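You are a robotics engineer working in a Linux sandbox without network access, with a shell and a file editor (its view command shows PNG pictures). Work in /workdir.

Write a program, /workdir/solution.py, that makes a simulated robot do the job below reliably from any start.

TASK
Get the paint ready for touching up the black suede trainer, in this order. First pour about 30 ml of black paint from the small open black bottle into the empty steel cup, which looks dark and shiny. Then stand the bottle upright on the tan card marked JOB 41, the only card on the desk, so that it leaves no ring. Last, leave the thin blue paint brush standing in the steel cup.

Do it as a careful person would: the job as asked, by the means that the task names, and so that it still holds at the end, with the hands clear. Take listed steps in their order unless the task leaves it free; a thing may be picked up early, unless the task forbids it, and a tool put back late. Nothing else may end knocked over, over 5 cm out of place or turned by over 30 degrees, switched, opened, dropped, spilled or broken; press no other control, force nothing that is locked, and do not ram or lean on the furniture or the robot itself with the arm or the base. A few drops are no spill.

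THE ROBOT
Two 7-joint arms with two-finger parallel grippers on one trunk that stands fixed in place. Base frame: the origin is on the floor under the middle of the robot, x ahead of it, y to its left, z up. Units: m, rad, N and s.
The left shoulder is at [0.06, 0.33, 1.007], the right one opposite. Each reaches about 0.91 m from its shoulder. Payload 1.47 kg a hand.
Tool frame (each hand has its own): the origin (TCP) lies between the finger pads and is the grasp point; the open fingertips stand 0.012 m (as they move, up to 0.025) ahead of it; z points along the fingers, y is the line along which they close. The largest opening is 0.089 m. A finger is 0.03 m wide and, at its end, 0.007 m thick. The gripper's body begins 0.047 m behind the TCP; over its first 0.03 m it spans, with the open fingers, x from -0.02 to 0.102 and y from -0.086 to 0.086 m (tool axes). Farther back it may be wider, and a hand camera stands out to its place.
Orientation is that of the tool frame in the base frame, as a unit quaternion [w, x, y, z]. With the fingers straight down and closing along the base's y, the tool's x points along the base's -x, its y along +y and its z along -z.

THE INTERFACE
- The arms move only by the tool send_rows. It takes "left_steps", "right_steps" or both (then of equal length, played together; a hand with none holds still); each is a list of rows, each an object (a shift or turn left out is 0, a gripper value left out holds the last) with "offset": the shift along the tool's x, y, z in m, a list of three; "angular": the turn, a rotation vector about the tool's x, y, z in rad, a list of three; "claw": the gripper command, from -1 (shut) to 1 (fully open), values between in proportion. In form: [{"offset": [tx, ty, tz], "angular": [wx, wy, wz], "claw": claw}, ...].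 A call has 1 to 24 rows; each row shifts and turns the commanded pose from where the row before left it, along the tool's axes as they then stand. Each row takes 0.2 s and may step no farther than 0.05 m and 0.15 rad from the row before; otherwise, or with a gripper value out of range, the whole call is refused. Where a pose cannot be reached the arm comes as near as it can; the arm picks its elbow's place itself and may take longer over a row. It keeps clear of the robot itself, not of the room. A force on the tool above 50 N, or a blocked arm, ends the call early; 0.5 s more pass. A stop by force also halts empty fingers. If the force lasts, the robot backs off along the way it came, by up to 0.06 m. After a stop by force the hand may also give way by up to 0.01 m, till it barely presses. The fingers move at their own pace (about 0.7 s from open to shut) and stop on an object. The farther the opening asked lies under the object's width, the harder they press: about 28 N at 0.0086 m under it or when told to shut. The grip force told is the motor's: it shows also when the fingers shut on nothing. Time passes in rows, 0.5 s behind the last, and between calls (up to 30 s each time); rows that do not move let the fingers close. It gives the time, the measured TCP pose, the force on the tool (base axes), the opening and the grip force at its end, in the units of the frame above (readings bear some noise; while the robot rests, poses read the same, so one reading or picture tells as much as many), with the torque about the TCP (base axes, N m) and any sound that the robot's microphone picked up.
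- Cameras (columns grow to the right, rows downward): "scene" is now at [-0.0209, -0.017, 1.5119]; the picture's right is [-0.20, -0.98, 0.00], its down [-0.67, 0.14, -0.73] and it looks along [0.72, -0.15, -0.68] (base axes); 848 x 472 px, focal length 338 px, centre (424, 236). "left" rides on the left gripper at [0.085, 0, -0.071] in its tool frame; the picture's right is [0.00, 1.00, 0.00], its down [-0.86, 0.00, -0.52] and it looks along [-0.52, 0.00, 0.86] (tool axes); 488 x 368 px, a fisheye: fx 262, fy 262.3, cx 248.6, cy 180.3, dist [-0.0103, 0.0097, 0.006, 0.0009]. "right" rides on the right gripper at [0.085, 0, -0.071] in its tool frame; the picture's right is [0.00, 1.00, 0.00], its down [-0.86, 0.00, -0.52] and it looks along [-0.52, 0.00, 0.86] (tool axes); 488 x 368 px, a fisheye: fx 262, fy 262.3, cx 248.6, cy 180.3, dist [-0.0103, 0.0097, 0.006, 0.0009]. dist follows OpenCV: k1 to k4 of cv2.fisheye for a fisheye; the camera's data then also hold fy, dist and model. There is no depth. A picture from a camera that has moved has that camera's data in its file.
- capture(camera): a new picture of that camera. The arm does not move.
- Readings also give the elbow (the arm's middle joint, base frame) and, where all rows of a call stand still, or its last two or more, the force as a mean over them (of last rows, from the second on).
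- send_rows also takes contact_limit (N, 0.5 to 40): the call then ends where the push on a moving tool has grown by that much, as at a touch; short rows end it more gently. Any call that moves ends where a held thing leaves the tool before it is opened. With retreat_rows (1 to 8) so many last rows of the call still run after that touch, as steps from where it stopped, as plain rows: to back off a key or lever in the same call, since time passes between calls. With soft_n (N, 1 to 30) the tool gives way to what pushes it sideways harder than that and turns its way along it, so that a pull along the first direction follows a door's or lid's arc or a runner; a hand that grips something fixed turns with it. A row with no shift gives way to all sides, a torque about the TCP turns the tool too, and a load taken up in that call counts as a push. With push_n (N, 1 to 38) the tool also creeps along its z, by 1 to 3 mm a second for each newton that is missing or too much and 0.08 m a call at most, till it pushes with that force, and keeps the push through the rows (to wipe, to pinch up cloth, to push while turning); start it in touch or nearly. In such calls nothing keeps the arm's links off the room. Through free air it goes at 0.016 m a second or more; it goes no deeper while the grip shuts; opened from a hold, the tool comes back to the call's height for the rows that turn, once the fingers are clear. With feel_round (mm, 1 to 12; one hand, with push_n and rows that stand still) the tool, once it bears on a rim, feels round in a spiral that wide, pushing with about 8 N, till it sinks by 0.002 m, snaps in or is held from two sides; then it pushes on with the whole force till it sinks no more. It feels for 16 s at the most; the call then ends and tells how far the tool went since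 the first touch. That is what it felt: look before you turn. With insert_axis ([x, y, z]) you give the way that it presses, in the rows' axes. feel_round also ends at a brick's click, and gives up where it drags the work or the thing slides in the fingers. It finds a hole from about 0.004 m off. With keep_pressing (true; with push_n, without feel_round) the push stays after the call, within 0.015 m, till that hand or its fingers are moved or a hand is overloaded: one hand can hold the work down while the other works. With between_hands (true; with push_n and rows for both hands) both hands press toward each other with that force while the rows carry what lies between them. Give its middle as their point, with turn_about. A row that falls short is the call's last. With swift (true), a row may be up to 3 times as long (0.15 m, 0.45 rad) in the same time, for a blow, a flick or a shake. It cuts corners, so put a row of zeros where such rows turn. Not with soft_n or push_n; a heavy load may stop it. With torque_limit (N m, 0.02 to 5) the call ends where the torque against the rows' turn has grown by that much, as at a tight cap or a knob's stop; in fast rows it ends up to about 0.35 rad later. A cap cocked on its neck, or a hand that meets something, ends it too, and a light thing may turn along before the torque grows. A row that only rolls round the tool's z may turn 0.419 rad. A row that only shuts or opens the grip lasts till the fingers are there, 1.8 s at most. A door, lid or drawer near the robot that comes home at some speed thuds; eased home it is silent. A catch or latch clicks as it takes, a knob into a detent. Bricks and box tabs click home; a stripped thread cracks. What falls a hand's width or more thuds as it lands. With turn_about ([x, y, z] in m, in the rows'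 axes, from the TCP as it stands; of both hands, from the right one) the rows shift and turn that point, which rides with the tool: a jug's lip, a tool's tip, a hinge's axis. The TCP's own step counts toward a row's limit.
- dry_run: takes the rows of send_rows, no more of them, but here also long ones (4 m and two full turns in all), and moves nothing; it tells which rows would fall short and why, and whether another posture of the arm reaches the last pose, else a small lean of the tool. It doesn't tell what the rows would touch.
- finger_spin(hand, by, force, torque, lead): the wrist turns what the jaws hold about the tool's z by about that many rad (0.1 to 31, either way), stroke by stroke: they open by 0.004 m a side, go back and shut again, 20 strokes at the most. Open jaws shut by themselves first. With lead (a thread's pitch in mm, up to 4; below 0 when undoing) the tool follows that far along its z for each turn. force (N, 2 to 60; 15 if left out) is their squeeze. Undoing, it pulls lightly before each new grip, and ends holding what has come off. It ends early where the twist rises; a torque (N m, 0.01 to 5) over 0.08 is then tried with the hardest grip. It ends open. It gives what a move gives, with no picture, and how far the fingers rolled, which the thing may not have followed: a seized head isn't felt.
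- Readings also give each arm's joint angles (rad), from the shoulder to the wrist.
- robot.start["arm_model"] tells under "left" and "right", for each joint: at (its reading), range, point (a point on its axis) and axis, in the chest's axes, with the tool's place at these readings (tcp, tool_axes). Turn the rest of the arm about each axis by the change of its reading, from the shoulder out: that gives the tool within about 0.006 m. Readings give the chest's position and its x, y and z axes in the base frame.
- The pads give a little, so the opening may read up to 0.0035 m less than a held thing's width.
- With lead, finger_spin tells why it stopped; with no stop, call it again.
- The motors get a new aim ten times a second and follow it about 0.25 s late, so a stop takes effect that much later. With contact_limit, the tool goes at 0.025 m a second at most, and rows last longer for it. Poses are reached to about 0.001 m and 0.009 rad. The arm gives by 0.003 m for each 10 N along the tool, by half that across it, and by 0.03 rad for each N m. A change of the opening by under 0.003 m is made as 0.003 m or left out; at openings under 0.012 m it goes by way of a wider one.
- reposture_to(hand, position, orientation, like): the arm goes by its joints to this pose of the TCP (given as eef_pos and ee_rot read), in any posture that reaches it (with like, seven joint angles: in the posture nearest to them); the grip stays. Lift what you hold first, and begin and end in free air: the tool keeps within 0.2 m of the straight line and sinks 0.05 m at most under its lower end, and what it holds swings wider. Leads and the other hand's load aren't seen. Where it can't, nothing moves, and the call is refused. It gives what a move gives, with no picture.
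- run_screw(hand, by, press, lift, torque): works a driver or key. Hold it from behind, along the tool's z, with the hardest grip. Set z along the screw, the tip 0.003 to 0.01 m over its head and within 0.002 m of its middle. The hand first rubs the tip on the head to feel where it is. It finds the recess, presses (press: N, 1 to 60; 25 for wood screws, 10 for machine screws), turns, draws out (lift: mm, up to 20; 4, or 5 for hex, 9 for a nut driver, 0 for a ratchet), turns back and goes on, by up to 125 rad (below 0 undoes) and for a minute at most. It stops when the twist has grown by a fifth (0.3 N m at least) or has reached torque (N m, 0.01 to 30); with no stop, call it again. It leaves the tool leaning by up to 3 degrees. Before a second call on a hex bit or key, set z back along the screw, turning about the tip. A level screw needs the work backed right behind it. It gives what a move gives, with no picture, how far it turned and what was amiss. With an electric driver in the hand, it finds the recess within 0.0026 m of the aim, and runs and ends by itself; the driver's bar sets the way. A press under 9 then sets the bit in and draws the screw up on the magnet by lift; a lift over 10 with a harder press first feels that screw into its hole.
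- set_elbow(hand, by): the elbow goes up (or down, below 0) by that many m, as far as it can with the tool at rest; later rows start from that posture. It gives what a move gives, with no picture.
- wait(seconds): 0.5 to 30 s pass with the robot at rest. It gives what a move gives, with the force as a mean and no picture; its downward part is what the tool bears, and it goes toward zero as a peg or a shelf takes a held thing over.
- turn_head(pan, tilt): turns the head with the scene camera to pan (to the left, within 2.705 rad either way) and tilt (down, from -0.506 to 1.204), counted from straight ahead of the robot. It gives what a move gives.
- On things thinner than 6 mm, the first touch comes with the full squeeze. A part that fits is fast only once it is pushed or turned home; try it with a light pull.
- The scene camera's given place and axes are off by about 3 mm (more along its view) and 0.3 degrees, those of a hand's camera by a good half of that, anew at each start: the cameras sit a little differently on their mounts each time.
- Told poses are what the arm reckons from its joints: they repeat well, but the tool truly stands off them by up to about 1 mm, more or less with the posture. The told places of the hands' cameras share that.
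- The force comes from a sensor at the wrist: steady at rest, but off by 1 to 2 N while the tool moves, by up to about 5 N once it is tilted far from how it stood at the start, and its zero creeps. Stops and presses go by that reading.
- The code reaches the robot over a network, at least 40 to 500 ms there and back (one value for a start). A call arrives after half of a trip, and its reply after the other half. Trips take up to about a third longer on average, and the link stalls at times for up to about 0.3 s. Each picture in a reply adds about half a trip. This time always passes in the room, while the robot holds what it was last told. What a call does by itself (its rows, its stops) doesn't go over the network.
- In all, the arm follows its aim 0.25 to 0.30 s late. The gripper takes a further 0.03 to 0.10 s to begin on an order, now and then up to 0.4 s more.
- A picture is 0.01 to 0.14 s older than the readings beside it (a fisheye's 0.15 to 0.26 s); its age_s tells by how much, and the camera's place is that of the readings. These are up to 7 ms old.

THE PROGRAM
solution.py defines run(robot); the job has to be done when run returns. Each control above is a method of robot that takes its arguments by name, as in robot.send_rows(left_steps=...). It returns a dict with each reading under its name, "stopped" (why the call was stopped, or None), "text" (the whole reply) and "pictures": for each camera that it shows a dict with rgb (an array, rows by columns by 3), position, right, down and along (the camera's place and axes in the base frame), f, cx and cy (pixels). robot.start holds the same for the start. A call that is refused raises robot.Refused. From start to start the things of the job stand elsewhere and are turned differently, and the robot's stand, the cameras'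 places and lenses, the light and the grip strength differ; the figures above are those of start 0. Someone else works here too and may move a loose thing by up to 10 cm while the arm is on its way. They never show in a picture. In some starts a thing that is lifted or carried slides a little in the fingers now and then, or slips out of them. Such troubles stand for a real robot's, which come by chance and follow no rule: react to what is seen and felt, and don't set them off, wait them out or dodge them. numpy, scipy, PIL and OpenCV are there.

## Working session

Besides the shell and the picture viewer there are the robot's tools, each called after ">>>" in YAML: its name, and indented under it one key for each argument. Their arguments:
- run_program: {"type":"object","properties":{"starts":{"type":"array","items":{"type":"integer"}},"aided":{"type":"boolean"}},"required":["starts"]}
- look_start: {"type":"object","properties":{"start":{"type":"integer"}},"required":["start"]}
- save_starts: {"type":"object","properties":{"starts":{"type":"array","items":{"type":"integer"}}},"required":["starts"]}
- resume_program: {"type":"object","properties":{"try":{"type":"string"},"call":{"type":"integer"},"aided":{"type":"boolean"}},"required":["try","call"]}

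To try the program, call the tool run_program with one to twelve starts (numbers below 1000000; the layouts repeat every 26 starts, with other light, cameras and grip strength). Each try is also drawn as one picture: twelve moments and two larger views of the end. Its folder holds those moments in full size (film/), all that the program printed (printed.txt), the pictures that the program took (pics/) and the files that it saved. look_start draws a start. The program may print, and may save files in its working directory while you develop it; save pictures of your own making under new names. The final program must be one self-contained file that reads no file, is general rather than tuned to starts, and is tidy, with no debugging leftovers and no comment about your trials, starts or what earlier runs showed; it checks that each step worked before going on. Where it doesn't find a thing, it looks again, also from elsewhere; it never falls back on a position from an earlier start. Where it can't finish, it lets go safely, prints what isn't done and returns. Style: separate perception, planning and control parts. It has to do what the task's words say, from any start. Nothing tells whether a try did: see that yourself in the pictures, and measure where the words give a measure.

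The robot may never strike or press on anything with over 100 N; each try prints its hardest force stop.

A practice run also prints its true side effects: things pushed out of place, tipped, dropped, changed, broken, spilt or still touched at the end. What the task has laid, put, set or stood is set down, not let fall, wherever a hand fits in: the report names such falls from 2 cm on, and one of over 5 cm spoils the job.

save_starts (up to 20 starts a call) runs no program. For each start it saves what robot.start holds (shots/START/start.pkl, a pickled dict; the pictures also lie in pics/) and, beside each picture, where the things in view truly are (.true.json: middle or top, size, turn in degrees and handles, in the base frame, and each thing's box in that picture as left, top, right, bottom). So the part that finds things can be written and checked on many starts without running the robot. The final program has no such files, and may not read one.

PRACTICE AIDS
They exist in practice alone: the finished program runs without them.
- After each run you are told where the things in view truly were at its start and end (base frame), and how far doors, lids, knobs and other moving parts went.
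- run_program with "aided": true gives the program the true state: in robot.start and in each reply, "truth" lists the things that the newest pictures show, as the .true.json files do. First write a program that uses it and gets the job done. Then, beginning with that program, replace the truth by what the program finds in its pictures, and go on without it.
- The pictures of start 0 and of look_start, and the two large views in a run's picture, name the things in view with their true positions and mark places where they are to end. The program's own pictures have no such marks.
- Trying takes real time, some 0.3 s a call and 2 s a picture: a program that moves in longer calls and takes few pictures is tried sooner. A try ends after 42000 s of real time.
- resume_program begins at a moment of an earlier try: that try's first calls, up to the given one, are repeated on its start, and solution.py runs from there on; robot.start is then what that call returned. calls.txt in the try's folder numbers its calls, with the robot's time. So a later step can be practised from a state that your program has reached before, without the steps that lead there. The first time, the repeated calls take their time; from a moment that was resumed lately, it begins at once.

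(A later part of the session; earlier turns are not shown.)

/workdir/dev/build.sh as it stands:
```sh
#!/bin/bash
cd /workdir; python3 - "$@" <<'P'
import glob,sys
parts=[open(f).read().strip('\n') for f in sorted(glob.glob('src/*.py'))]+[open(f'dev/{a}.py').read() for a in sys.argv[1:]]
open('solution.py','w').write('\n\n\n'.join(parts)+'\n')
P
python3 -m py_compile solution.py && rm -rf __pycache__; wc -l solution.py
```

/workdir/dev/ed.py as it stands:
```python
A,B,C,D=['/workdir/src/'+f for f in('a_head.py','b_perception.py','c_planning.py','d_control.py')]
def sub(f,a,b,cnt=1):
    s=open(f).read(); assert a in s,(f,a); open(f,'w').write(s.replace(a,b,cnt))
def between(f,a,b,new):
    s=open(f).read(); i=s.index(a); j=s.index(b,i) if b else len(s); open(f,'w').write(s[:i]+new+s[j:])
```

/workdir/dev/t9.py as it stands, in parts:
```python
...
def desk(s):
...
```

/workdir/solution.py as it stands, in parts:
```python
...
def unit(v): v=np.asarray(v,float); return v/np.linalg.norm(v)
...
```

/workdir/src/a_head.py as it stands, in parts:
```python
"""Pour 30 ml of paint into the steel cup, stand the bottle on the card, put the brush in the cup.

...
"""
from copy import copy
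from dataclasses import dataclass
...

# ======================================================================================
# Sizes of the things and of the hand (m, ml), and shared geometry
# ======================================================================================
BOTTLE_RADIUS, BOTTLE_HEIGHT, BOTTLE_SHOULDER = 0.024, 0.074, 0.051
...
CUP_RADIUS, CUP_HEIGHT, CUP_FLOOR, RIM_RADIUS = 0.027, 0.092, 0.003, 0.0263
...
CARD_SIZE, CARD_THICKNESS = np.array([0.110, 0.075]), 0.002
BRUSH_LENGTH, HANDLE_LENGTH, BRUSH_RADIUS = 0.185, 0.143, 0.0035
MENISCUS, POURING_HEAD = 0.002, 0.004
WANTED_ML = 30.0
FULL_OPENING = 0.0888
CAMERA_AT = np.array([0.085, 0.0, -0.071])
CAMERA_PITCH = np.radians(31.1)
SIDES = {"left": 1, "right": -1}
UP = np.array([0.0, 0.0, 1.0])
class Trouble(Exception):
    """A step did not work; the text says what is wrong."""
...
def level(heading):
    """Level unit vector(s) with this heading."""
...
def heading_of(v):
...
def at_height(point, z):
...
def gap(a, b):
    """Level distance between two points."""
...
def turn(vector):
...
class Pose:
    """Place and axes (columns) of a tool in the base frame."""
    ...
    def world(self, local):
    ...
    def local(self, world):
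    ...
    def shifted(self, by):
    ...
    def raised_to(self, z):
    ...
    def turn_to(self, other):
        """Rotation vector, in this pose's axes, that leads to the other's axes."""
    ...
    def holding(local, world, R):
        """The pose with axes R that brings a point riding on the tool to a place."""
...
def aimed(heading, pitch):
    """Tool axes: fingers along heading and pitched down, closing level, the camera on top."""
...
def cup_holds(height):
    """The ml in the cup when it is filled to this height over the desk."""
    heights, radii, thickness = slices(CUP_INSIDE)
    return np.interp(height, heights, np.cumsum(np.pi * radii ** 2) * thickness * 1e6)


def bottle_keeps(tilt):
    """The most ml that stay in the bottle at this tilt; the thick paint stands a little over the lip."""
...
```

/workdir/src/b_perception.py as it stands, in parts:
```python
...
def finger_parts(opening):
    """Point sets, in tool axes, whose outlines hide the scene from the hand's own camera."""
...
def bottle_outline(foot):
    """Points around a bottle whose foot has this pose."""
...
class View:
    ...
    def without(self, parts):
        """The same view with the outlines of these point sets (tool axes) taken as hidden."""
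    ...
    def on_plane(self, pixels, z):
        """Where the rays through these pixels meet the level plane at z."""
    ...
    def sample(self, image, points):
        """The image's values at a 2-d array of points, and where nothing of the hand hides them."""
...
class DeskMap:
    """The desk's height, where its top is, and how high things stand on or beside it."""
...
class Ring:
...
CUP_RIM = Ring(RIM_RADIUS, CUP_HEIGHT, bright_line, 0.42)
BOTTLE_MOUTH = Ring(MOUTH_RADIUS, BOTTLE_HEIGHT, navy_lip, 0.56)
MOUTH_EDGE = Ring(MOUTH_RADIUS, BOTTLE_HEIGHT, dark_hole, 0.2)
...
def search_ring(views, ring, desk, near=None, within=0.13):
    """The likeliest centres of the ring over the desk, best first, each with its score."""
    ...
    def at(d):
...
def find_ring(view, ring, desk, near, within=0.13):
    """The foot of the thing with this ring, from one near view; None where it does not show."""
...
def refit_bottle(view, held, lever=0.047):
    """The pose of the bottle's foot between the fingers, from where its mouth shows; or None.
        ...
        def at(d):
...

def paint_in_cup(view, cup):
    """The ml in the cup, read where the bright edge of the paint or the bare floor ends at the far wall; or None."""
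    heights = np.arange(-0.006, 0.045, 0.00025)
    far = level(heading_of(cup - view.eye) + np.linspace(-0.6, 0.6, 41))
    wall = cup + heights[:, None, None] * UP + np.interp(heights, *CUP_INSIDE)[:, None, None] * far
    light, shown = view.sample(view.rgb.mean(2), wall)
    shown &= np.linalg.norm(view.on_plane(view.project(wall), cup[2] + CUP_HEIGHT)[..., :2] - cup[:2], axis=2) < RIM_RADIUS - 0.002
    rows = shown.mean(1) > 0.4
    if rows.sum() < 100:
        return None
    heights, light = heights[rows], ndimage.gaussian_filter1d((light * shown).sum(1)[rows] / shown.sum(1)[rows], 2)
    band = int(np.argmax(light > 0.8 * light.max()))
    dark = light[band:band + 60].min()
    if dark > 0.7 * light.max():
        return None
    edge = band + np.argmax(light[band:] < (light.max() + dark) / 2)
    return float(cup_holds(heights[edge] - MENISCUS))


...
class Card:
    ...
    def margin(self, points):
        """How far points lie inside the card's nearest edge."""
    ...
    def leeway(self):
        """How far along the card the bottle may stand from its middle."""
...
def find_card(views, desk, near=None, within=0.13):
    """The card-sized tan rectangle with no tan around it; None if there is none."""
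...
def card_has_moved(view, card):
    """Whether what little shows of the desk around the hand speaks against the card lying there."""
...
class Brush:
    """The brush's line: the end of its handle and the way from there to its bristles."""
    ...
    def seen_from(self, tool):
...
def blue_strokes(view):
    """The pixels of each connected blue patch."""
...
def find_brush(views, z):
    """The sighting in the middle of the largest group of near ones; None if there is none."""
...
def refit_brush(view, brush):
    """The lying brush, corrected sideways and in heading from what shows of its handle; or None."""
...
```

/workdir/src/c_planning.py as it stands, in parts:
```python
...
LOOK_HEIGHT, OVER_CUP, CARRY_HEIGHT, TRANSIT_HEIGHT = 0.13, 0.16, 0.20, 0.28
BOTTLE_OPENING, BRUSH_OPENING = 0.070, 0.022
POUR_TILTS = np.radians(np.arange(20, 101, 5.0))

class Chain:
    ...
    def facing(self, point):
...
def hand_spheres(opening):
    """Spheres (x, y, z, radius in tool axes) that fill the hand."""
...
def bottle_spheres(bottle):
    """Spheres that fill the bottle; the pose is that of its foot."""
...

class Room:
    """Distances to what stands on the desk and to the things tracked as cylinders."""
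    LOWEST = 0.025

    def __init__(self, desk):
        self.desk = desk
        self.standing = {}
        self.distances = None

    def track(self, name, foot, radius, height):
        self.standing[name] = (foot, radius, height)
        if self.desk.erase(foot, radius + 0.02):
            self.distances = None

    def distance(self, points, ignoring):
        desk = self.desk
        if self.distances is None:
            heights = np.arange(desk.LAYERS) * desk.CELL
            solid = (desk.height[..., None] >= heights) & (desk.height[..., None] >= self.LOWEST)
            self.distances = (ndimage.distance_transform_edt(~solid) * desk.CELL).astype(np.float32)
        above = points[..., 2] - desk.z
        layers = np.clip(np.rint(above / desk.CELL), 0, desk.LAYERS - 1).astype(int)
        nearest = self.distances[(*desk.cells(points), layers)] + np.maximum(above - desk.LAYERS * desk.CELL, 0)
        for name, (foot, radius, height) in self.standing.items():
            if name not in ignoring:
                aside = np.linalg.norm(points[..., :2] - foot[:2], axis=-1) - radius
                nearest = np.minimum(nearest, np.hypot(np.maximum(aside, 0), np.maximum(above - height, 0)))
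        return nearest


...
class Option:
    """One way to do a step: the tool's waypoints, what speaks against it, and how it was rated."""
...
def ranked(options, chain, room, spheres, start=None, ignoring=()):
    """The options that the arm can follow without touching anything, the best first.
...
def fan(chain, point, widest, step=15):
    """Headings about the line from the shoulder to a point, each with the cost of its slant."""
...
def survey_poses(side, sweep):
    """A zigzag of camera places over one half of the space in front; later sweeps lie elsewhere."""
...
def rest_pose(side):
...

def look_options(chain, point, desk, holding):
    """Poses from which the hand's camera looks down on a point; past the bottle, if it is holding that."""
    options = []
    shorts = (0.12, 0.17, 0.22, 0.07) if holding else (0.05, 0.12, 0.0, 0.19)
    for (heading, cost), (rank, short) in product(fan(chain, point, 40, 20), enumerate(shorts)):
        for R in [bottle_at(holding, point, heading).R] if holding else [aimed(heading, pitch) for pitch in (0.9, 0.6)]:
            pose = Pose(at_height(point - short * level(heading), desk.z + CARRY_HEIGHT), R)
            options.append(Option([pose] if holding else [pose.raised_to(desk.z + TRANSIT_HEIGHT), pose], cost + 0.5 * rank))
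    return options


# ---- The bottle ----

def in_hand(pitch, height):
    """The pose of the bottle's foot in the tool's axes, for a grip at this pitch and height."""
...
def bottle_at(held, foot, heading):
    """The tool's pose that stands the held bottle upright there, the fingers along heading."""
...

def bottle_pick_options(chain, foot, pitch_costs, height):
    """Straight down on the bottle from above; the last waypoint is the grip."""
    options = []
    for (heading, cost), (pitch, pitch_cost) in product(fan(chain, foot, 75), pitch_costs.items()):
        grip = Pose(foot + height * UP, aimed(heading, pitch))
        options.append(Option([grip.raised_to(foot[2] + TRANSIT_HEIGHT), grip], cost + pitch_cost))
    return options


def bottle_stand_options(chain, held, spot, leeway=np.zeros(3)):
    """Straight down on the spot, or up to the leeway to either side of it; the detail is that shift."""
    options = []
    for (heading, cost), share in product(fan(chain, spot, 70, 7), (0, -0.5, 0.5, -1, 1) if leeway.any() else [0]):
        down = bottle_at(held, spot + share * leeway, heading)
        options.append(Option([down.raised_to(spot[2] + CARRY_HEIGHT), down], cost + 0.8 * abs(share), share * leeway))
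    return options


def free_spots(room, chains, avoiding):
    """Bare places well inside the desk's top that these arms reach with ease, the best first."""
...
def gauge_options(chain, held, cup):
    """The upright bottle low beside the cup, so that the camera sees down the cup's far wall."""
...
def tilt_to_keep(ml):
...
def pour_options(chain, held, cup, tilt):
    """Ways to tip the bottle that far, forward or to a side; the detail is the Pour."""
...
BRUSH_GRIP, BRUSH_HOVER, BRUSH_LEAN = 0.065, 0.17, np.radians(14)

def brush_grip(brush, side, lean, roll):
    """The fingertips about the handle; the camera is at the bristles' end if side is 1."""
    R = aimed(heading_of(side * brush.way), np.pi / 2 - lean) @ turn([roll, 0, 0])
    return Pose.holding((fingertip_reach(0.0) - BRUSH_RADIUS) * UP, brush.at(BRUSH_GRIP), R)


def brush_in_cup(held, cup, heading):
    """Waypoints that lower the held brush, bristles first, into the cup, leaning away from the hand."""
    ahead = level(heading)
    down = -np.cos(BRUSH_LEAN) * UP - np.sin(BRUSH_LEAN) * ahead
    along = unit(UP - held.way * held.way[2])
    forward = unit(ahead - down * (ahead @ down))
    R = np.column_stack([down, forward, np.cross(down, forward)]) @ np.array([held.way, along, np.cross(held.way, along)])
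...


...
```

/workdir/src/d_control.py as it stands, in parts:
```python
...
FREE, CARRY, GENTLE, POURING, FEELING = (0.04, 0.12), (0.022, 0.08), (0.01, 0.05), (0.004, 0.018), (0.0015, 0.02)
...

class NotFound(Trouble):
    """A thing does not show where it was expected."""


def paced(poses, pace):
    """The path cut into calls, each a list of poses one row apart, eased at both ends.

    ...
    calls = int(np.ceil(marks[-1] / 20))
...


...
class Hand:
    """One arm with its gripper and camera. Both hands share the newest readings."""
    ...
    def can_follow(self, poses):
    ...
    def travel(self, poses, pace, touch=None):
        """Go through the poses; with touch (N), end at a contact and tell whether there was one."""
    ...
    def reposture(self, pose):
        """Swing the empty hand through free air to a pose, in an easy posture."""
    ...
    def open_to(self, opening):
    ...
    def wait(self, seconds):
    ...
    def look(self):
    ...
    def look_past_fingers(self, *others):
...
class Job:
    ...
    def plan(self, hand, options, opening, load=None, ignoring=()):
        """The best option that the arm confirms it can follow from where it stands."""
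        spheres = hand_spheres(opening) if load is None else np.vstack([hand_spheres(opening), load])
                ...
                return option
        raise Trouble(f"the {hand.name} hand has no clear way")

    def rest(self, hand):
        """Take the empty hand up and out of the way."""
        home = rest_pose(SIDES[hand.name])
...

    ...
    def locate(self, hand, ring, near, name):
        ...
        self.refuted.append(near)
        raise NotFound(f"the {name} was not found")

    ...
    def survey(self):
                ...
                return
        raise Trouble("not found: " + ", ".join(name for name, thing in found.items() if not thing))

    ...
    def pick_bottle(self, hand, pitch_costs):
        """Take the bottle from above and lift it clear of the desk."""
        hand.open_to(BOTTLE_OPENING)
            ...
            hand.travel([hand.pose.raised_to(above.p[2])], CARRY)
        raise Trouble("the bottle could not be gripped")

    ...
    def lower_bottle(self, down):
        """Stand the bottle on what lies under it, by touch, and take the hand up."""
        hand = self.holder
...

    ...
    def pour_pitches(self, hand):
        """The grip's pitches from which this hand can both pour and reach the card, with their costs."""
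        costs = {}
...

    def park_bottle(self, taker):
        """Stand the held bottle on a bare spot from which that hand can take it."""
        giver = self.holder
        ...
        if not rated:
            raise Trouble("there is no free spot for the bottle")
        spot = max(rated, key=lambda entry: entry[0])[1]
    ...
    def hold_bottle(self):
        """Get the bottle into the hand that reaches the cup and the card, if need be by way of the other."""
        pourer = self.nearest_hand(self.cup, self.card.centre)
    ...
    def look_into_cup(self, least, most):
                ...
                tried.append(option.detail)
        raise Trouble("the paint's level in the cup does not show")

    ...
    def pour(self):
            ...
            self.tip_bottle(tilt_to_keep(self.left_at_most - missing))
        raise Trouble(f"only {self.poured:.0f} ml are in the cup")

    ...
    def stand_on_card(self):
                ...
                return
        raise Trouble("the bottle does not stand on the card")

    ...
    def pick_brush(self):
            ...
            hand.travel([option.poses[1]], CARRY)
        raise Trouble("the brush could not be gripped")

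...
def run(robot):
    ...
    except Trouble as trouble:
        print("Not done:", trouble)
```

View /workdir/dev/m.png

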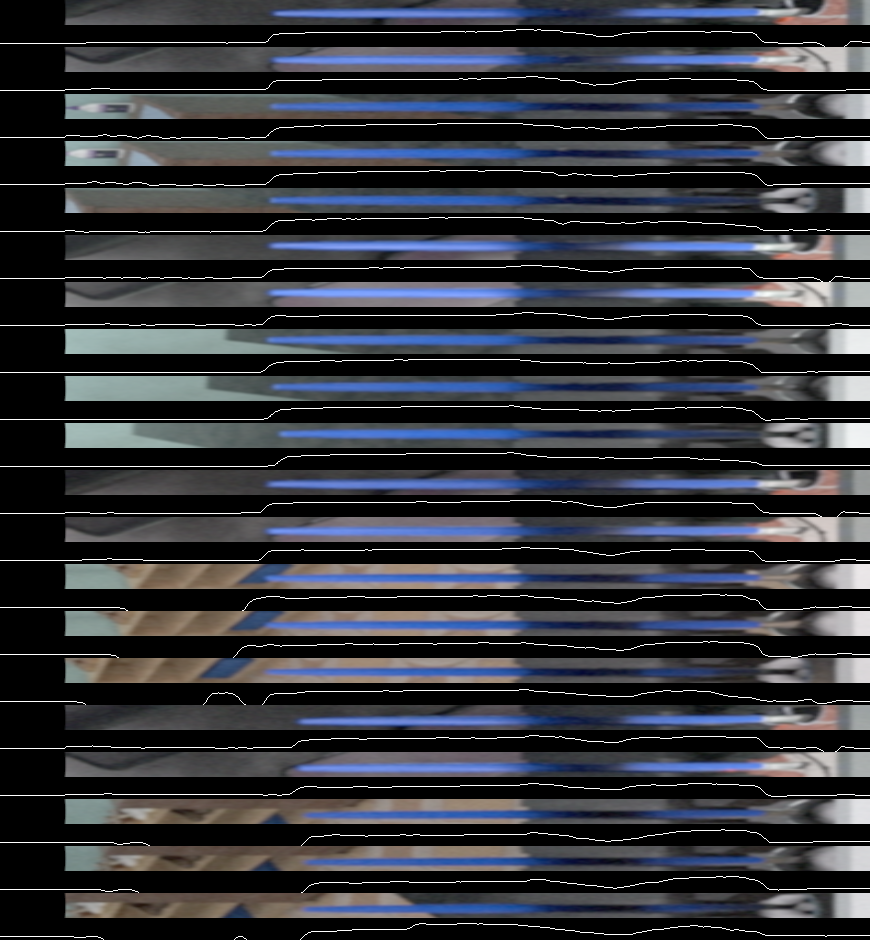

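```bash
cd /workdir; cp -r src dev/src_011; python3 - <<'E'
import sys; sys.path.insert(0,'dev')
from ed import *
# ---------- shared ----------
sub(A,"BRUSH_LENGTH, HANDLE_LENGTH, BRUSH_RADIUS = 0.185, 0.143, 0.0035","BRUSH_LENGTH, HANDLE_LENGTH, BRUSH_RADIUS = 0.185, 0.144, 0.0035")
sub(A,"CAMERA_PITCH = np.radians(31.1)\n","PINCH_AT = np.array([0.0, 0.0, 0.0215])\n")
sub(A,"    return np.interp(height, heights, np.cumsum(np.pi * radii ** 2) * thickness * 1e6)","    return float(np.sum(np.pi * radii ** 2, where=heights < height) * thickness * 1e6)")
sub(B,"    return float(cup_holds(heights[edge] - MENISCUS))","    return cup_holds(heights[edge] - MENISCUS)")
# ---------- perception ----------
s=open(B).read().rstrip('\n')
s+='''


def pinched_brush(view):
    """The brush between the fingertips in the tool's axes, from where its handle's ends show; or None."""
    angles = np.radians(np.arange(-20, 70, 0.1))
    rays = np.column_stack([-np.sin(angles), np.zeros_like(angles), np.cos(angles)])
    strip = CAMERA_AT + 0.1 * rays + np.linspace(-0.002, 0.002, 9)[:, None, None] * np.array([0.0, 1.0, 0.0])
    red, green, blue = view.sample(cv2.GaussianBlur(view.rgb, (0, 0), 0.8), view.tool.world(strip))[0].mean(0).T + 6
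    handle = blue > 1.35 * np.maximum(red, green)
    fingertips = np.searchsorted(angles, np.radians(34))
    if not handle[fingertips] or handle[:fingertips].all() or handle[-1]:
        return None
    ends = rays[[np.flatnonzero(~handle[:fingertips])[-1], np.flatnonzero(handle)[-1]]]
    for swing in np.radians(np.arange(-25, 25, 0.25)):
        way, normal = np.array([[-np.cos(swing), 0.0, np.sin(swing)], [np.sin(swing), 0.0, np.cos(swing)]])
        butt, ferrule = CAMERA_AT + ends * ((PINCH_AT - CAMERA_AT) @ normal / (ends @ normal))[:, None]
        if abs((ferrule - butt) @ way - HANDLE_LENGTH - 0.001) < 0.001:
            return Brush(butt, way)
    return None


def brush_stands_in(view, cup):
    """Whether a blue handle rises out of the cup's mouth."""
    for pixels in blue_strokes(view):
        aside = np.linalg.norm(view.on_plane(pixels, cup[2] + CUP_HEIGHT)[:, :2] - cup[:2], axis=1)
        if np.sum(aside < RIM_RADIUS - 0.003) >= 8:
            return True
    return False
'''
open(B,'w').write(s)
# ---------- planning ----------
sub(C,"np.arange(20, 101, 5.0)","np.arange(20, 111, 5.0)")
sub(C,'''class Room:''','''def brush_spheres(brush):
    centres = brush.at(np.linspace(0, BRUSH_LENGTH, 16)[:, None])
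    return np.column_stack([centres, np.full(len(centres), BRUSH_RADIUS)])


class Room:''')
between(C,"def look_options","# ---- The bottle",'''def look_options(chain, point, desk, bottle=None, brush=None):
    """Poses from which the hand's camera looks down on a point, past the bottle or brush that it holds."""
    options = []
    shorts = (0.12, 0.17, 0.22, 0.07) if bottle or brush else (0.05, 0.12, 0.0, 0.19)
    height = desk.z + CARRY_HEIGHT + (0.04 if brush else 0.0)
    for (heading, cost), (rank, short) in product(fan(chain, point, 40, 20), enumerate(shorts)):
        for R in [bottle_at(bottle, point, heading).R] if bottle else [aimed(heading, pitch) for pitch in (0.9, 0.6)]:
            pose = Pose(at_height(point - short * level(heading), height), R)
            options.append(Option([pose] if bottle else [pose.raised_to(desk.z + TRANSIT_HEIGHT), pose], cost + 0.5 * rank))
    return options


''')
sub(C,'''def bottle_pick_options''','''def standing_at(held, foot, heading):
    """As bottle_at, but with the bottle leaning forward where the wrist would else come down on the desk."""
    R = bottle_at(held, foot, heading).R
    lean = max(np.radians(26) + np.arcsin(R[2, 2]), 0.0)
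    return Pose.holding(held.p, foot + BOTTLE_RADIUS * np.sin(lean) * UP, turn(lean * np.cross(UP, level(heading))) @ R)


def righted(tool, held):
    """The tool's pose, turned the shortest way until the held bottle is upright."""
    axis = tool.R @ held.R[:, 2]
    return Pose(tool.p, turn(np.arccos(np.clip(axis[2], -1, 1)) * unit(np.cross(axis, UP))) @ tool.R)


def bottle_pick_options''')
sub(C,"        down = bottle_at(held, spot + share * leeway, heading)","        down = standing_at(held, spot + share * leeway, heading)")
between(C,"def brush_grip","def brush_in_cup",'''def brush_grip(brush, lean, roll):
    """The fingertips about the lying brush's handle, the camera at its end."""
    R = aimed(heading_of(-brush.way), np.pi / 2 - lean) @ turn([roll, 0, 0])
    return Pose.holding(PINCH_AT, brush.at(BRUSH_GRIP), R)


def brush_at(held, tip, way, facing):
    """The tool's pose that gives the held brush this tip and way, the fingers as near along facing as can be."""
    def frame(first, second):
        second = unit(second - first * (second @ first))
        return np.column_stack([first, second, np.cross(first, second)])

    return Pose.holding(held.at(BRUSH_LENGTH), tip, frame(way, facing) @ frame(held.way, UP).T)


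''')
between(C,"def brush_in_cup",None,'''def brush_cup_options(chain, held, cup):
    """The held brush, leaning away from the hand, bristles first: high up, over the rim, inside, on the floor."""
    options = []
    for heading, cost in fan(chain, cup, 90):
        ahead = level(heading)
        down = -np.cos(BRUSH_LEAN) * UP - np.sin(BRUSH_LEAN) * ahead
        tips = [(CUP_HEIGHT + 0.025) * UP, (CUP_HEIGHT - 0.01) * UP - 0.002 * ahead, (CUP_FLOOR - 0.004) * UP - 0.009 * ahead]
        poses = [brush_at(held, cup + tip, down, ahead) for tip in tips]
        options.append(Option([poses[0].raised_to(cup[2] + TRANSIT_HEIGHT)] + poses, cost))
    return options


def brush_pick_options(chain, brush, cup):
    """From above the brush down to its grip, up again and on into the cup; the detail is the grip's slant."""
    options = []
    for lean, roll in product(np.radians([-14, -7, 0, 7, 14]), np.radians([-4, 0, 4])):
        grip = brush_grip(brush, lean, roll)
        above = grip.raised_to(cup[2] + BRUSH_HOVER)
        poses = [above.raised_to(cup[2] + 0.24).shifted(-0.04 * level(chain.facing(grip.p))), above, grip, above]
        for onward in brush_cup_options(chain, brush.seen_from(grip), cup)[::2]:
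            options.append(Option(poses + onward.poses, onward.cost + 3 * abs(lean) + 12 * abs(roll), (lean, roll)))
    return options


def brush_back_options(held, brush):
    """The held brush back to where it lay."""
    down = brush_at(held, brush.at(BRUSH_LENGTH), brush.way, -UP)
    return [Option([down.shifted(height * UP), down.shifted(0.1 * UP), down]) for height in (BRUSH_HOVER, 0.24)]
''')
E
cat > /tmp/job.py <<'E'
# ======================================================================================
# Control: the job
# ======================================================================================

TRIES = 4
GRIP_HEIGHT = 0.036
FETCH_PITCHES = {np.radians(pitch): abs(pitch - 44) / 20 for pitch in (33, 40, 47, 54)}
POUR_PITCHES = {np.radians(pitch): abs(pitch - 42) / 8 for pitch in (37, 42, 47)}
SAFE_TILT, FULLEST_ML, DRAINING = np.radians(42), 70.0, 0.85


class Job:
    """What is known of the things, which hand holds what, and the steps that change that."""

    def __init__(self, robot):
        readings = dict(robot.start)
        self.hands = [Hand(robot, name, readings) for name in SIDES]
        self.desk = self.room = self.card = self.brush = self.bottle = self.cup = None
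        self.lost, self.refuted = {"bottle", "cup", "card", "brush"}, []
        self.holder = self.held = self.gripped = self.pinched = None
        self.poured, self.left_at_most, self.wet = 0.0, FULLEST_ML, False

    # ---- Shared moves ----

    def spheres(self, hand, opening=None):
        """Spheres that fill the hand and what it holds."""
        spheres = hand_spheres(hand.width if opening is None else opening)
        if hand is not self.holder:
            return spheres
        return np.vstack([spheres, bottle_spheres(self.held) if self.held else brush_spheres(self.pinched)])

    def plan(self, hand, options, opening=None, ignoring=()):
        """The best option that the arm confirms it can follow from where it stands."""
        ignoring = [*ignoring, "bottle"] if self.held else ignoring
        for option in ranked(options, hand.chain, self.room, self.spheres(hand, opening), hand.state, ignoring)[:6]:
            if hand.can_follow(option.poses):
                return option
        raise Trouble(f"the {hand.name} hand has no clear way")

    def rest(self, hand):
        """Take the empty hand up and out of the way."""
        home = rest_pose(SIDES[hand.name])
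        if np.linalg.norm(hand.pose.p - home.p) > 0.02:
            up = hand.pose.raised_to(self.desk.z + 0.24)
            back = Pose(at_height(hand.chain.shoulder + 0.42 * level(hand.chain.facing(up.p)), home.p[2]), up.R)
            hand.travel([up], FREE)
            hand.travel([back], FREE)
            hand.reposture(home)

    def nearest_hand(self, *points):
        return min(self.hands, key=lambda hand: max(gap(hand.chain.shoulder, point) for point in points))

    def look_around_load(self, hand):
        return hand.look_past_fingers(*([bottle_outline(self.held)] if self.held else []))

    # ---- Finding things ----

    def note_bottle(self, foot):
        self.bottle = foot
        self.room.track("bottle", foot, BOTTLE_RADIUS, BOTTLE_HEIGHT)

    def note_cup(self, foot):
        self.cup = foot
        self.room.track("cup", foot, CUP_RADIUS, CUP_HEIGHT)

    def likeliest(self, views, ring, least):
        """The foot under the best such ring, if can be at a place that no near look has ruled out; or None."""
        sightings = [(all(gap(centre, place) > 0.02 for place in self.refuted), score, centre)
                     for centre, score in search_ring(views, ring, self.desk) if score > least]
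        return at_height(max(sightings, key=lambda sighting: sighting[:2])[2], self.desk.z) if sightings else None

    def survey(self):
        """Map the desk with both empty hands' cameras, from more places until no thing is missing."""
        views = []
        for sweep in range(3):
            for hand in self.hands:
                poses = survey_poses(SIDES[hand.name], sweep)
                hand.open_to(FULL_OPENING)
                hand.reposture(poses[0])
                views.append(hand.look_past_fingers())
                for pose in poses[1:]:
                    hand.travel([pose], FREE)
                    views.append(hand.look_past_fingers())
                hand.travel([rest_pose(SIDES[hand.name])], FREE)
            self.desk = DeskMap(views)
            self.room = Room(self.desk)
            found = {"bottle": self.likeliest(views, MOUTH_EDGE, 0.45), "cup": self.likeliest(views, CUP_RIM, 0.35),
                     "card": find_card(views, self.desk), "brush": find_brush(views, self.desk.z + 0.01)}
            for name in [name for name in self.lost if found[name] is not None]:
                setattr(self, name, found[name])
                self.lost.remove(name)
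            if not self.lost:
                self.note_bottle(self.bottle)
                self.note_cup(self.cup)
                return
        raise Trouble("not found: " + ", ".join(sorted(self.lost)))

    def sight(self, hand, name, near, find):
        """What find makes of a picture of the place, taken from somewhere else each time it makes nothing of it."""
        options = look_options(hand.chain, near, self.desk, self.held, self.pinched)
        for _ in range(TRIES):
            option = self.plan(hand, options)
            hand.travel(option.poses, CARRY if hand is self.holder else FREE)
            found = find(self.look_around_load(hand))
            if found is not None:
                return found
            options = [other for other in options if gap(other.poses[-1].p, option.poses[-1].p) > 0.04]
        self.lost.add(name)
        self.refuted.append(near)
        raise Trouble(f"the {name} was not found")

    def sight_bottle(self, hand):
        self.note_bottle(self.sight(hand, "bottle", self.bottle, lambda view: find_ring(view, BOTTLE_MOUTH, self.desk, self.bottle)))

    def sight_cup(self, hand):
        self.note_cup(self.sight(hand, "cup", self.cup, lambda view: find_ring(view, CUP_RIM, self.desk, self.cup)))

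    # ---- Moving the bottle ----

    def pick_bottle(self, hand, pitch_costs):
        """Take the bottle from above and lift it clear of the desk."""
        hand.open_to(BOTTLE_OPENING)
        for _ in range(TRIES):
            options = bottle_pick_options(hand.chain, self.bottle, pitch_costs, GRIP_HEIGHT)
            above, grip = self.plan(hand, options, ignoring=["bottle"]).poses
            hand.travel([above], FREE)
            hand.travel([grip.raised_to(self.desk.z + LOOK_HEIGHT)], CARRY)
            foot = find_ring(hand.look_past_fingers(), BOTTLE_MOUTH, self.desk, self.bottle)
            if foot is None:
                hand.travel([above], FREE)
                self.sight_bottle(hand)
                continue
            self.note_bottle(foot)
            if gap(foot, grip.p) < 0.015 and self.grip_bottle(hand, Pose(foot + GRIP_HEIGHT * UP, grip.R)):
                return
            hand.travel([hand.pose.raised_to(above.p[2])], CARRY)
        self.lost.add("bottle")
        raise Trouble("the bottle could not be gripped")

    def grip_bottle(self, hand, grip):
        """Come down around the bottle, and if it is still there, grip and lift it; tells whether it did."""
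        hand.travel([grip.raised_to(self.desk.z + LOOK_HEIGHT - 0.01)], GENTLE)
        if hand.travel([grip], GENTLE, touch=4.0):
            return False
        expected = Pose(hand.pose.local(self.bottle), hand.pose.R.T)
        if refit_bottle(hand.look(), expected, np.inf) is None or not hand.grip(0.042, 0.052):
            hand.open_to(BOTTLE_OPENING)
            return False
        self.holder = hand
        self.held = self.gripped = refit_bottle(hand.look(), expected, np.inf) or expected
        hand.travel([grip.shifted(0.015 * UP)], FEELING)
        hand.travel([grip.raised_to(self.desk.z + CARRY_HEIGHT)], GENTLE)
        return True

    def check_grip(self, view=None):
        """See how the bottle sits in the fingers now; tells how far its mouth has slid since the last look."""
        before, self.held = self.held, refit_bottle(view or self.holder.look(), self.held) or self.held
        return mouth_shift(before, self.held)

    def plan_to_stand(self, spot, leeway=np.zeros(3)):
        return self.plan(self.holder, bottle_stand_options(self.holder.chain, self.held, spot, leeway))

    def lower_bottle(self, down):
        """Stand the bottle on what lies under it, by touch, and take the hand up."""
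        hand = self.holder
        hand.travel([down.shifted(0.04 * UP)], GENTLE)
        if hand.travel([down.shifted(0.012 * UP)], GENTLE, touch=3.0):
            hand.travel([hand.pose.shifted(0.008 * UP)], GENTLE)
        if not hand.travel([down.shifted(-0.015 * UP)], FEELING, touch=2.5) or hand.pose.p[2] > down.p[2] + 0.02:
            raise Trouble("the bottle did not come down on the desk")
        self.note_bottle(at_height(hand.pose.world(self.held.p), self.desk.z))
        hand.open_to(BOTTLE_OPENING)
        self.holder = self.held = None
        hand.travel([hand.pose.raised_to(self.desk.z + LOOK_HEIGHT)], GENTLE)

    def park_bottle(self, taker):
        """Stand the held bottle on a bare spot from which that hand can take it."""
        giver = self.holder
        rated = []
        for spot in islice(free_spots(self.room, [giver.chain, taker.chain], [(self.card.centre, 0.06)]), 8):
            putting = ranked(bottle_stand_options(giver.chain, self.held, spot), giver.chain, self.room,
                             self.spheres(giver, BOTTLE_OPENING), giver.state, ["bottle"])
            taking = ranked(bottle_pick_options(taker.chain, spot, POUR_PITCHES, GRIP_HEIGHT), taker.chain, self.room,
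                            hand_spheres(BOTTLE_OPENING), None, ["bottle"])
            if putting and taking:
                rated.append((min(putting[0].score, taking[0].score) - 0.15 * len(rated), spot))
        if not rated:
            raise Trouble("there is no free spot for the bottle")
        spot = max(rated, key=lambda entry: entry[0])[1]
        giver.travel(self.plan_to_stand(spot).poses[:1], CARRY)
        self.check_grip()
        above, down = self.plan_to_stand(spot).poses
        giver.travel([above], CARRY)
        self.lower_bottle(down)

    def set_bottle_aside(self):
        """Free the hand; a bottle that has been poured from goes on the card, as it may leave a ring."""
        if self.wet and "card" not in self.lost:
            self.stand_on_card()
        else:
            self.park_bottle(self.nearest_hand(self.cup, self.card.centre))

    def pour_pitches(self, hand):
        """The grip's pitches from which this hand can both pour and reach the card, with their costs."""
        costs = {}
        for pitch, cost in POUR_PITCHES.items():
            held = in_hand(pitch, GRIP_HEIGHT)
            spheres = np.vstack([hand_spheres(2 * BOTTLE_RADIUS), bottle_spheres(held)])
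            steps = [(pour_options(hand.chain, held, self.cup, np.radians(98)), ["bottle", "cup"]),
                     (bottle_stand_options(hand.chain, held, self.card.centre, self.card.leeway()), ["bottle"])]
            bests = [ranked(options, hand.chain, self.room, spheres, None, ignoring) for options, ignoring in steps]
            costs[pitch] = cost - sum(0.5 * best[0].score if best else -3.0 for best in bests)
        return costs

    def hold_bottle(self):
        """Get the bottle into the hand that reaches the cup and the card, if need be by way of the other."""
        pourer = self.nearest_hand(self.cup, self.card.centre)
        other = next(hand for hand in self.hands if hand is not pourer)
        if self.holder is None and gap(pourer.chain.shoulder, self.bottle) > max(gap(other.chain.shoulder, self.bottle), 0.65):
            self.pick_bottle(other, FETCH_PITCHES)
        if self.holder is other:
            self.park_bottle(pourer)
        if self.holder is None:
            self.rest(other)
            self.pick_bottle(pourer, self.pour_pitches(pourer))
        return pourer

    # ---- Step 1: pouring ----

    def view_into_cup(self, shunned):
        """A picture down the cup's far wall, and its heading, which is none of those shunned."""
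        hand = self.holder
        option = self.plan(hand, [option for option in gauge_options(hand.chain, self.held, self.cup)
                                  if all(abs(option.detail - heading) > 0.2 for heading in shunned)])
        hand.travel(option.poses[:1], CARRY)
        hand.travel(option.poses[1:], GENTLE)
        hand.wait(1.5)
        view = hand.look()
        hand.travel(option.poses[:1], GENTLE)
        return view, option.detail

    def read_level(self, most):
        """The ml in the cup; a reading that does not fit what was poured needs a second one that agrees."""
        headings, readings = [], []
        for _ in range(TRIES):
            view, heading = self.view_into_cup(headings)
            self.check_grip(view)
            cup = find_ring(view, CUP_RIM, self.desk, self.cup, 0.03)
            if cup is None:
                self.sight_cup(self.holder)
                continue
            self.note_cup(cup)
            headings.append(heading)
            ml = paint_in_cup(view, cup) if self.wet else 0.0
            if ml is not None:
                if self.poured - 3 < ml < most + 3 or any(abs(ml - other) < 4 for other in readings):
                    return ml
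                readings.append(ml)
        raise Trouble("the paint's level in the cup does not show")

    def plan_pour(self, tilt):
        """The best way to tip the bottle that far, or else nearly; and how far that is."""
        hand = self.holder
        for reachable in tilt - np.radians([0, 4]):
            with suppress(Trouble):
                return self.plan(hand, pour_options(hand.chain, self.held, self.cup, reachable), ignoring=["cup"]).detail, reachable
        raise Trouble("there is no clear way to tip the bottle")

    def tip_bottle(self, tilt, wary):
        """Tip the bottle over the cup, let the paint run and tip it back; tells whether it did.

        If wary, it turns back before any paint flows where the cup or the grip has shifted."""
        hand = self.holder
        pour, tilt = self.plan_pour(tilt)
        hand.travel([pour.at(POUR_TILTS[0])], CARRY)
        hand.travel(pour.between(POUR_TILTS[0], SAFE_TILT), GENTLE)
        view = hand.look()
        held, cup = refit_bottle(view, self.held) or self.held, find_ring(view, CUP_RIM, self.desk, self.cup, 0.03)
        steady = np.linalg.norm(held.turn_to(self.held)) < 0.06 and cup is not None and gap(cup, self.cup) < 0.008
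        if steady or not wary:
            onset = max(min(tilt_to_keep(self.left_at_most) - 0.12, tilt), SAFE_TILT)
            self.wet, self.left_at_most = True, bottle_keeps(tilt)
            hand.travel(pour.between(SAFE_TILT, onset), GENTLE)
            hand.travel(pour.between(onset, tilt), POURING)
            hand.wait(4.0)
            hand.travel(pour.between(tilt, tilt - 0.25), GENTLE)
            hand.wait(1.5)
            hand.travel(pour.between(tilt - 0.25, SAFE_TILT), GENTLE)
        hand.travel(pour.between(SAFE_TILT, POUR_TILTS[0]), GENTLE)
        return steady or not wary

    def pour(self):
        """Pour in portions that stop short of the amount, reading the cup's level after each."""
        self.sight_cup(self.hold_bottle())
        most, regrips, halts = FULLEST_ML, 0, 0
        for rounds_left in range(3 * TRIES, -1, -1):
            before = self.held
            self.poured = most = self.read_level(most)
            missing = WANTED_ML - self.poured
            emptied = self.left_at_most < 1.0 or not rounds_left
            if missing < (5.0 if emptied else 1.5):
                print(f"About {self.poured:.0f} ml are in the cup.")
                return
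            if emptied:
                break
            if mouth_shift(self.gripped, self.held) > (0.022 if self.wet else 0.006) and regrips < 2:
                regrips += 1
                self.set_bottle_aside()
                self.sight_cup(self.hold_bottle())
                continue
            portion = missing / DRAINING if self.wet else missing
            if self.wet and mouth_shift(before, self.held) > 0.003:
                portion = max(portion - 4.0, 0.3 * portion)
            if self.tip_bottle(tilt_to_keep(self.left_at_most - portion), wary=halts < 2):
                most, halts = most + portion + 4.0, 0
            else:
                halts += 1
        raise Trouble(f"only {self.poured:.0f} ml are in the cup")

    # ---- Step 2: the card ----

    def stand_on_card(self):
        for _ in range(TRIES):
            hand = self.hold_bottle()
            near = self.card.centre
            self.card = self.sight(hand, "card", near, lambda view: find_card([view], self.desk, near))
            self.check_grip()
            option = self.plan_to_stand(self.card.centre, self.card.leeway())
            above, down = option.poses
            hand.travel([above], CARRY)
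            hand.travel([down.shifted(0.04 * UP)], GENTLE)
            view = hand.look()
            self.check_grip(view)
            if card_has_moved(view.without(finger_parts(hand.width) + [bottle_outline(self.held)]), self.card):
                hand.travel([above], CARRY)
                continue
            self.lower_bottle(standing_at(self.held, self.card.centre + option.detail, heading_of(down.R[:, 2])))
            foot = find_ring(hand.look_past_fingers(), BOTTLE_MOUTH, self.desk, self.bottle)
            if foot is None:
                hand.travel([above], CARRY)
                self.sight_bottle(hand)
            else:
                self.note_bottle(foot)
            if self.card.margin(self.bottle) > BOTTLE_RADIUS:
                self.rest(hand)
                return
        raise Trouble("the bottle does not stand on the card")

    # ---- Step 3: the brush ----

    def pick_brush(self):
        """Take the brush with the hand that can best bring it on to the cup."""
        def rating(hand):
            options = ranked(brush_pick_options(hand.chain, self.brush, self.cup), hand.chain, self.room,
                             hand_spheres(BRUSH_OPENING), hand.state)
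            return options[0].score if options else -np.inf

        hand = max(self.hands, key=rating)
        for _ in range(TRIES):
            self.brush = self.sight(hand, "brush", self.brush.at(BRUSH_LENGTH / 2), lambda view: find_brush([view], self.brush.butt[2]))
            option = self.plan(hand, brush_pick_options(hand.chain, self.brush, self.cup), BRUSH_OPENING)
            hand.travel(option.poses[:2], FREE)
            hand.open_to(0.04)
            blocked = hand.travel([option.poses[2].shifted(0.04 * UP)], GENTLE, touch=4.0)
            brush = None if blocked else refit_brush(hand.look_past_fingers(), self.brush)
            pinched = brush is not None and self.pinch_brush(hand, brush, brush_grip(brush, *option.detail))
            hand.travel([option.poses[1]], CARRY)
            if pinched:
                return
        self.lost.add("brush")
        raise Trouble("the brush could not be gripped")

    def pinch_brush(self, hand, brush, grip):
        """Feel for what the brush lies on, pinch its handle there and ease it up; tells whether it did."""
        hand.open_to(BRUSH_OPENING)
        hand.travel([grip.shifted(0.03 * UP), grip.shifted(0.012 * UP)], GENTLE, touch=3.0)
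        hand.travel([grip.shifted(-0.012 * UP)], FEELING, touch=1.5)
        hand.travel([hand.pose.shifted(0.0005 * UP)], FEELING)
        if not hand.grip(0.0015, 0.011):
            hand.open_to(BRUSH_OPENING)
            return False
        way = unit(brush.seen_from(grip).way * [1, 0, 1])
        self.holder, self.brush, self.pinched = hand, brush, Brush(PINCH_AT - BRUSH_GRIP * way, way)
        hand.travel([hand.pose.shifted(0.02 * UP)], GENTLE)
        return True

    def check_pinch(self):
        """See how the brush sits in the fingers now; tells how far its tip has swung since the last look."""
        before, self.pinched = self.pinched, pinched_brush(self.holder.look()) or self.pinched
        return abs(self.pinched.at(BRUSH_LENGTH)[2] - before.at(BRUSH_LENGTH)[2])

    def release_brush(self):
        hand = self.holder
        hand.open_to(0.03)
        self.holder = self.pinched = None
        hand.travel([hand.pose.shifted(0.06 * (0.3 * UP - hand.pose.R[:, 2]))], GENTLE)
        hand.travel([hand.pose.raised_to(self.desk.z + TRANSIT_HEIGHT)], CARRY)

    def lay_brush_back(self):
        poses = self.plan(self.holder, brush_back_options(self.pinched, self.brush)).poses
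        self.holder.travel(poses[:2], CARRY)
        self.holder.travel([poses[2].shifted(-0.012 * UP)], GENTLE, touch=2.0)
        self.release_brush()

    def stand_brush(self):
        def standing(view):
            cup = find_ring(view, CUP_RIM, self.desk, self.cup)
            return cup if cup is not None and brush_stands_in(view, cup) else None

        if self.holder is None:
            self.pick_brush()
        hand = self.holder
        self.check_pinch()
        self.sight_cup(hand)
        for _ in range(TRIES):
            poses = self.plan(hand, brush_cup_options(hand.chain, self.pinched, self.cup), ignoring=["cup"]).poses
            hand.travel(poses[:1], CARRY)
            hand.travel(poses[1:2], CARRY)
            if self.check_pinch() < 0.006:
                break
        hand.travel(poses[2:], GENTLE, touch=2.0)
        if hand.pose.world(self.pinched.at(BRUSH_LENGTH))[2] > self.desk.z + 0.03:
            raise Trouble("the brush did not go down into the cup")
        self.release_brush()
        hand.open_to(BOTTLE_OPENING)
        if standing(hand.look_past_fingers()) is None:
            self.sight(hand, "brush", self.cup - 0.05 * level(hand.chain.facing(self.cup)), standing)
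        self.rest(hand)

    # ---- Going on after trouble ----

    def withdraw(self):
        """Take the hands up into free air, a held bottle upright."""
        for hand in sorted(self.hands, key=lambda hand: hand is not self.holder) if self.desk else []:
            pose = hand.pose.raised_to(self.desk.z + TRANSIT_HEIGHT)
            hand.travel([righted(pose, self.held) if hand is self.holder and self.held else pose], GENTLE)

    def clear_hands(self):
        if self.held:
            self.set_bottle_aside()
        elif self.pinched:
            self.lay_brush_back()
        for hand in self.hands if self.desk else []:
            self.rest(hand)

    def goes_through(self, *actions):
        """Do the actions in turn; tells whether all went well."""
        try:
            for action in actions:
                action()
            return True
        except Trouble as trouble:
            print(f"Trouble: {trouble}.")
            if isinstance(trouble, Slipped):
                self.lost.add("bottle" if self.held else "brush")
                self.holder = self.held = self.pinched = None
            return False

    def attempt(self, step):
        """Do a step. After trouble try again as things are held, and then with free hands and a new survey."""
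        for failures in range(TRIES):
            actions = [self.withdraw] if failures else []
            if self.lost or failures > (1 if self.holder else 0):
                actions += [self.clear_hands, self.survey]
            if self.goes_through(*actions, step):
                return True
        return False


def run(robot):
    job = Job(robot)
    steps = {"pour the paint into the cup": job.pour,
             "stand the bottle on the card": job.stand_on_card,
             "stand the brush in the cup": job.stand_brush}
    for done, step in enumerate(steps.values()):
        if not job.attempt(step):
            if not any(job.goes_through(job.withdraw, job.clear_hands) for _ in range(2)):
                print("The hands could not be cleared safely.")
            print("Not done: " + "; ".join(list(steps)[done:]) + ".")
            return
    print("Done.")
E
python3 - <<'E'
import sys; sys.path.insert(0,'/workdir/dev')
from ed import *
s=open(D).read(); i=s.index("# ======================================================================================\n# Control: the job")
open(D,'w').write(s[:i]+open('/tmp/job.py').read())
between(D,"class NotFound","def paced","")
sub(A,"from copy import copy","from contextlib import suppress\nfrom copy import copy")
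sub(B,"def paint_in_cup",'''def mouth_shift(one, other):
    """How far the bottle's mouth lies apart between two poses of its foot."""
    return float(np.linalg.norm(one.world(BOTTLE_HEIGHT * UP) - other.world(BOTTLE_HEIGHT * UP)))


def paint_in_cup''')
E
cd /workdir; dev/build.sh; python3 -m pyflakes solution.py 2>&1 | head; cat dev/fake.py
```

```text
1600 solution.py
python3.13: No module named pyflakes
"a map for any saved start, made from a surveyed one moved into that start's desk frame"
from sol import *; from tab import things; import pickle
def frame(T):
    b=T['paint brush']; a=np.radians(b['yaw']-131); R=np.array([[np.cos(a),-np.sin(a)],[np.sin(a),np.cos(a)]]); return R,np.array(b['centre'][:2])-R@[0.558,0.117]
def fake(s,src=20):
    D=S.DeskMap.__new__(S.DeskMap); D.__dict__=pickle.load(open(f'dev/desk{src}.pkl','rb')); T0=things(src); T=things(s)
    for n in ['black paint bottle','steel cup']: D.erase(np.array(T0[n]['centre']),0.04)
    R0,t0=frame(T0); R,t=frame(T); d=(D.grid[...,:2]-t)@R; c=D.cells(d@R0.T+t0)
    D.height=D.height[c]; D.seen=D.seen[c]; D.top=(d[...,0]>0.445)&(d[...,1]>-0.52)&(d[...,1]<0.0); D.z=0.7; D.grid[...,2]=0.7
    st=pickle.load(open(f'shots/{s}/start.pkl','rb')); C={h:S.Chain(st['arm_model'][h],np.array(st['chest position'])) for h in S.SIDES}
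    P={k:S.at_height(T[n]['centre'],0.7) for k,n in dict(bottle='black paint bottle',cup='steel cup',card='job board').items()}
    b=T['paint brush']; w=S.level(np.radians(b['yaw'])); P['brush']=S.Brush(np.array(b['centre'])-0.0925*w,w)
    room=S.Room(D); room.track('cup',P['cup'],0.027,0.092); room.track('bottle',P['bottle'],0.024,0.074)
    return D,room,C,P
```

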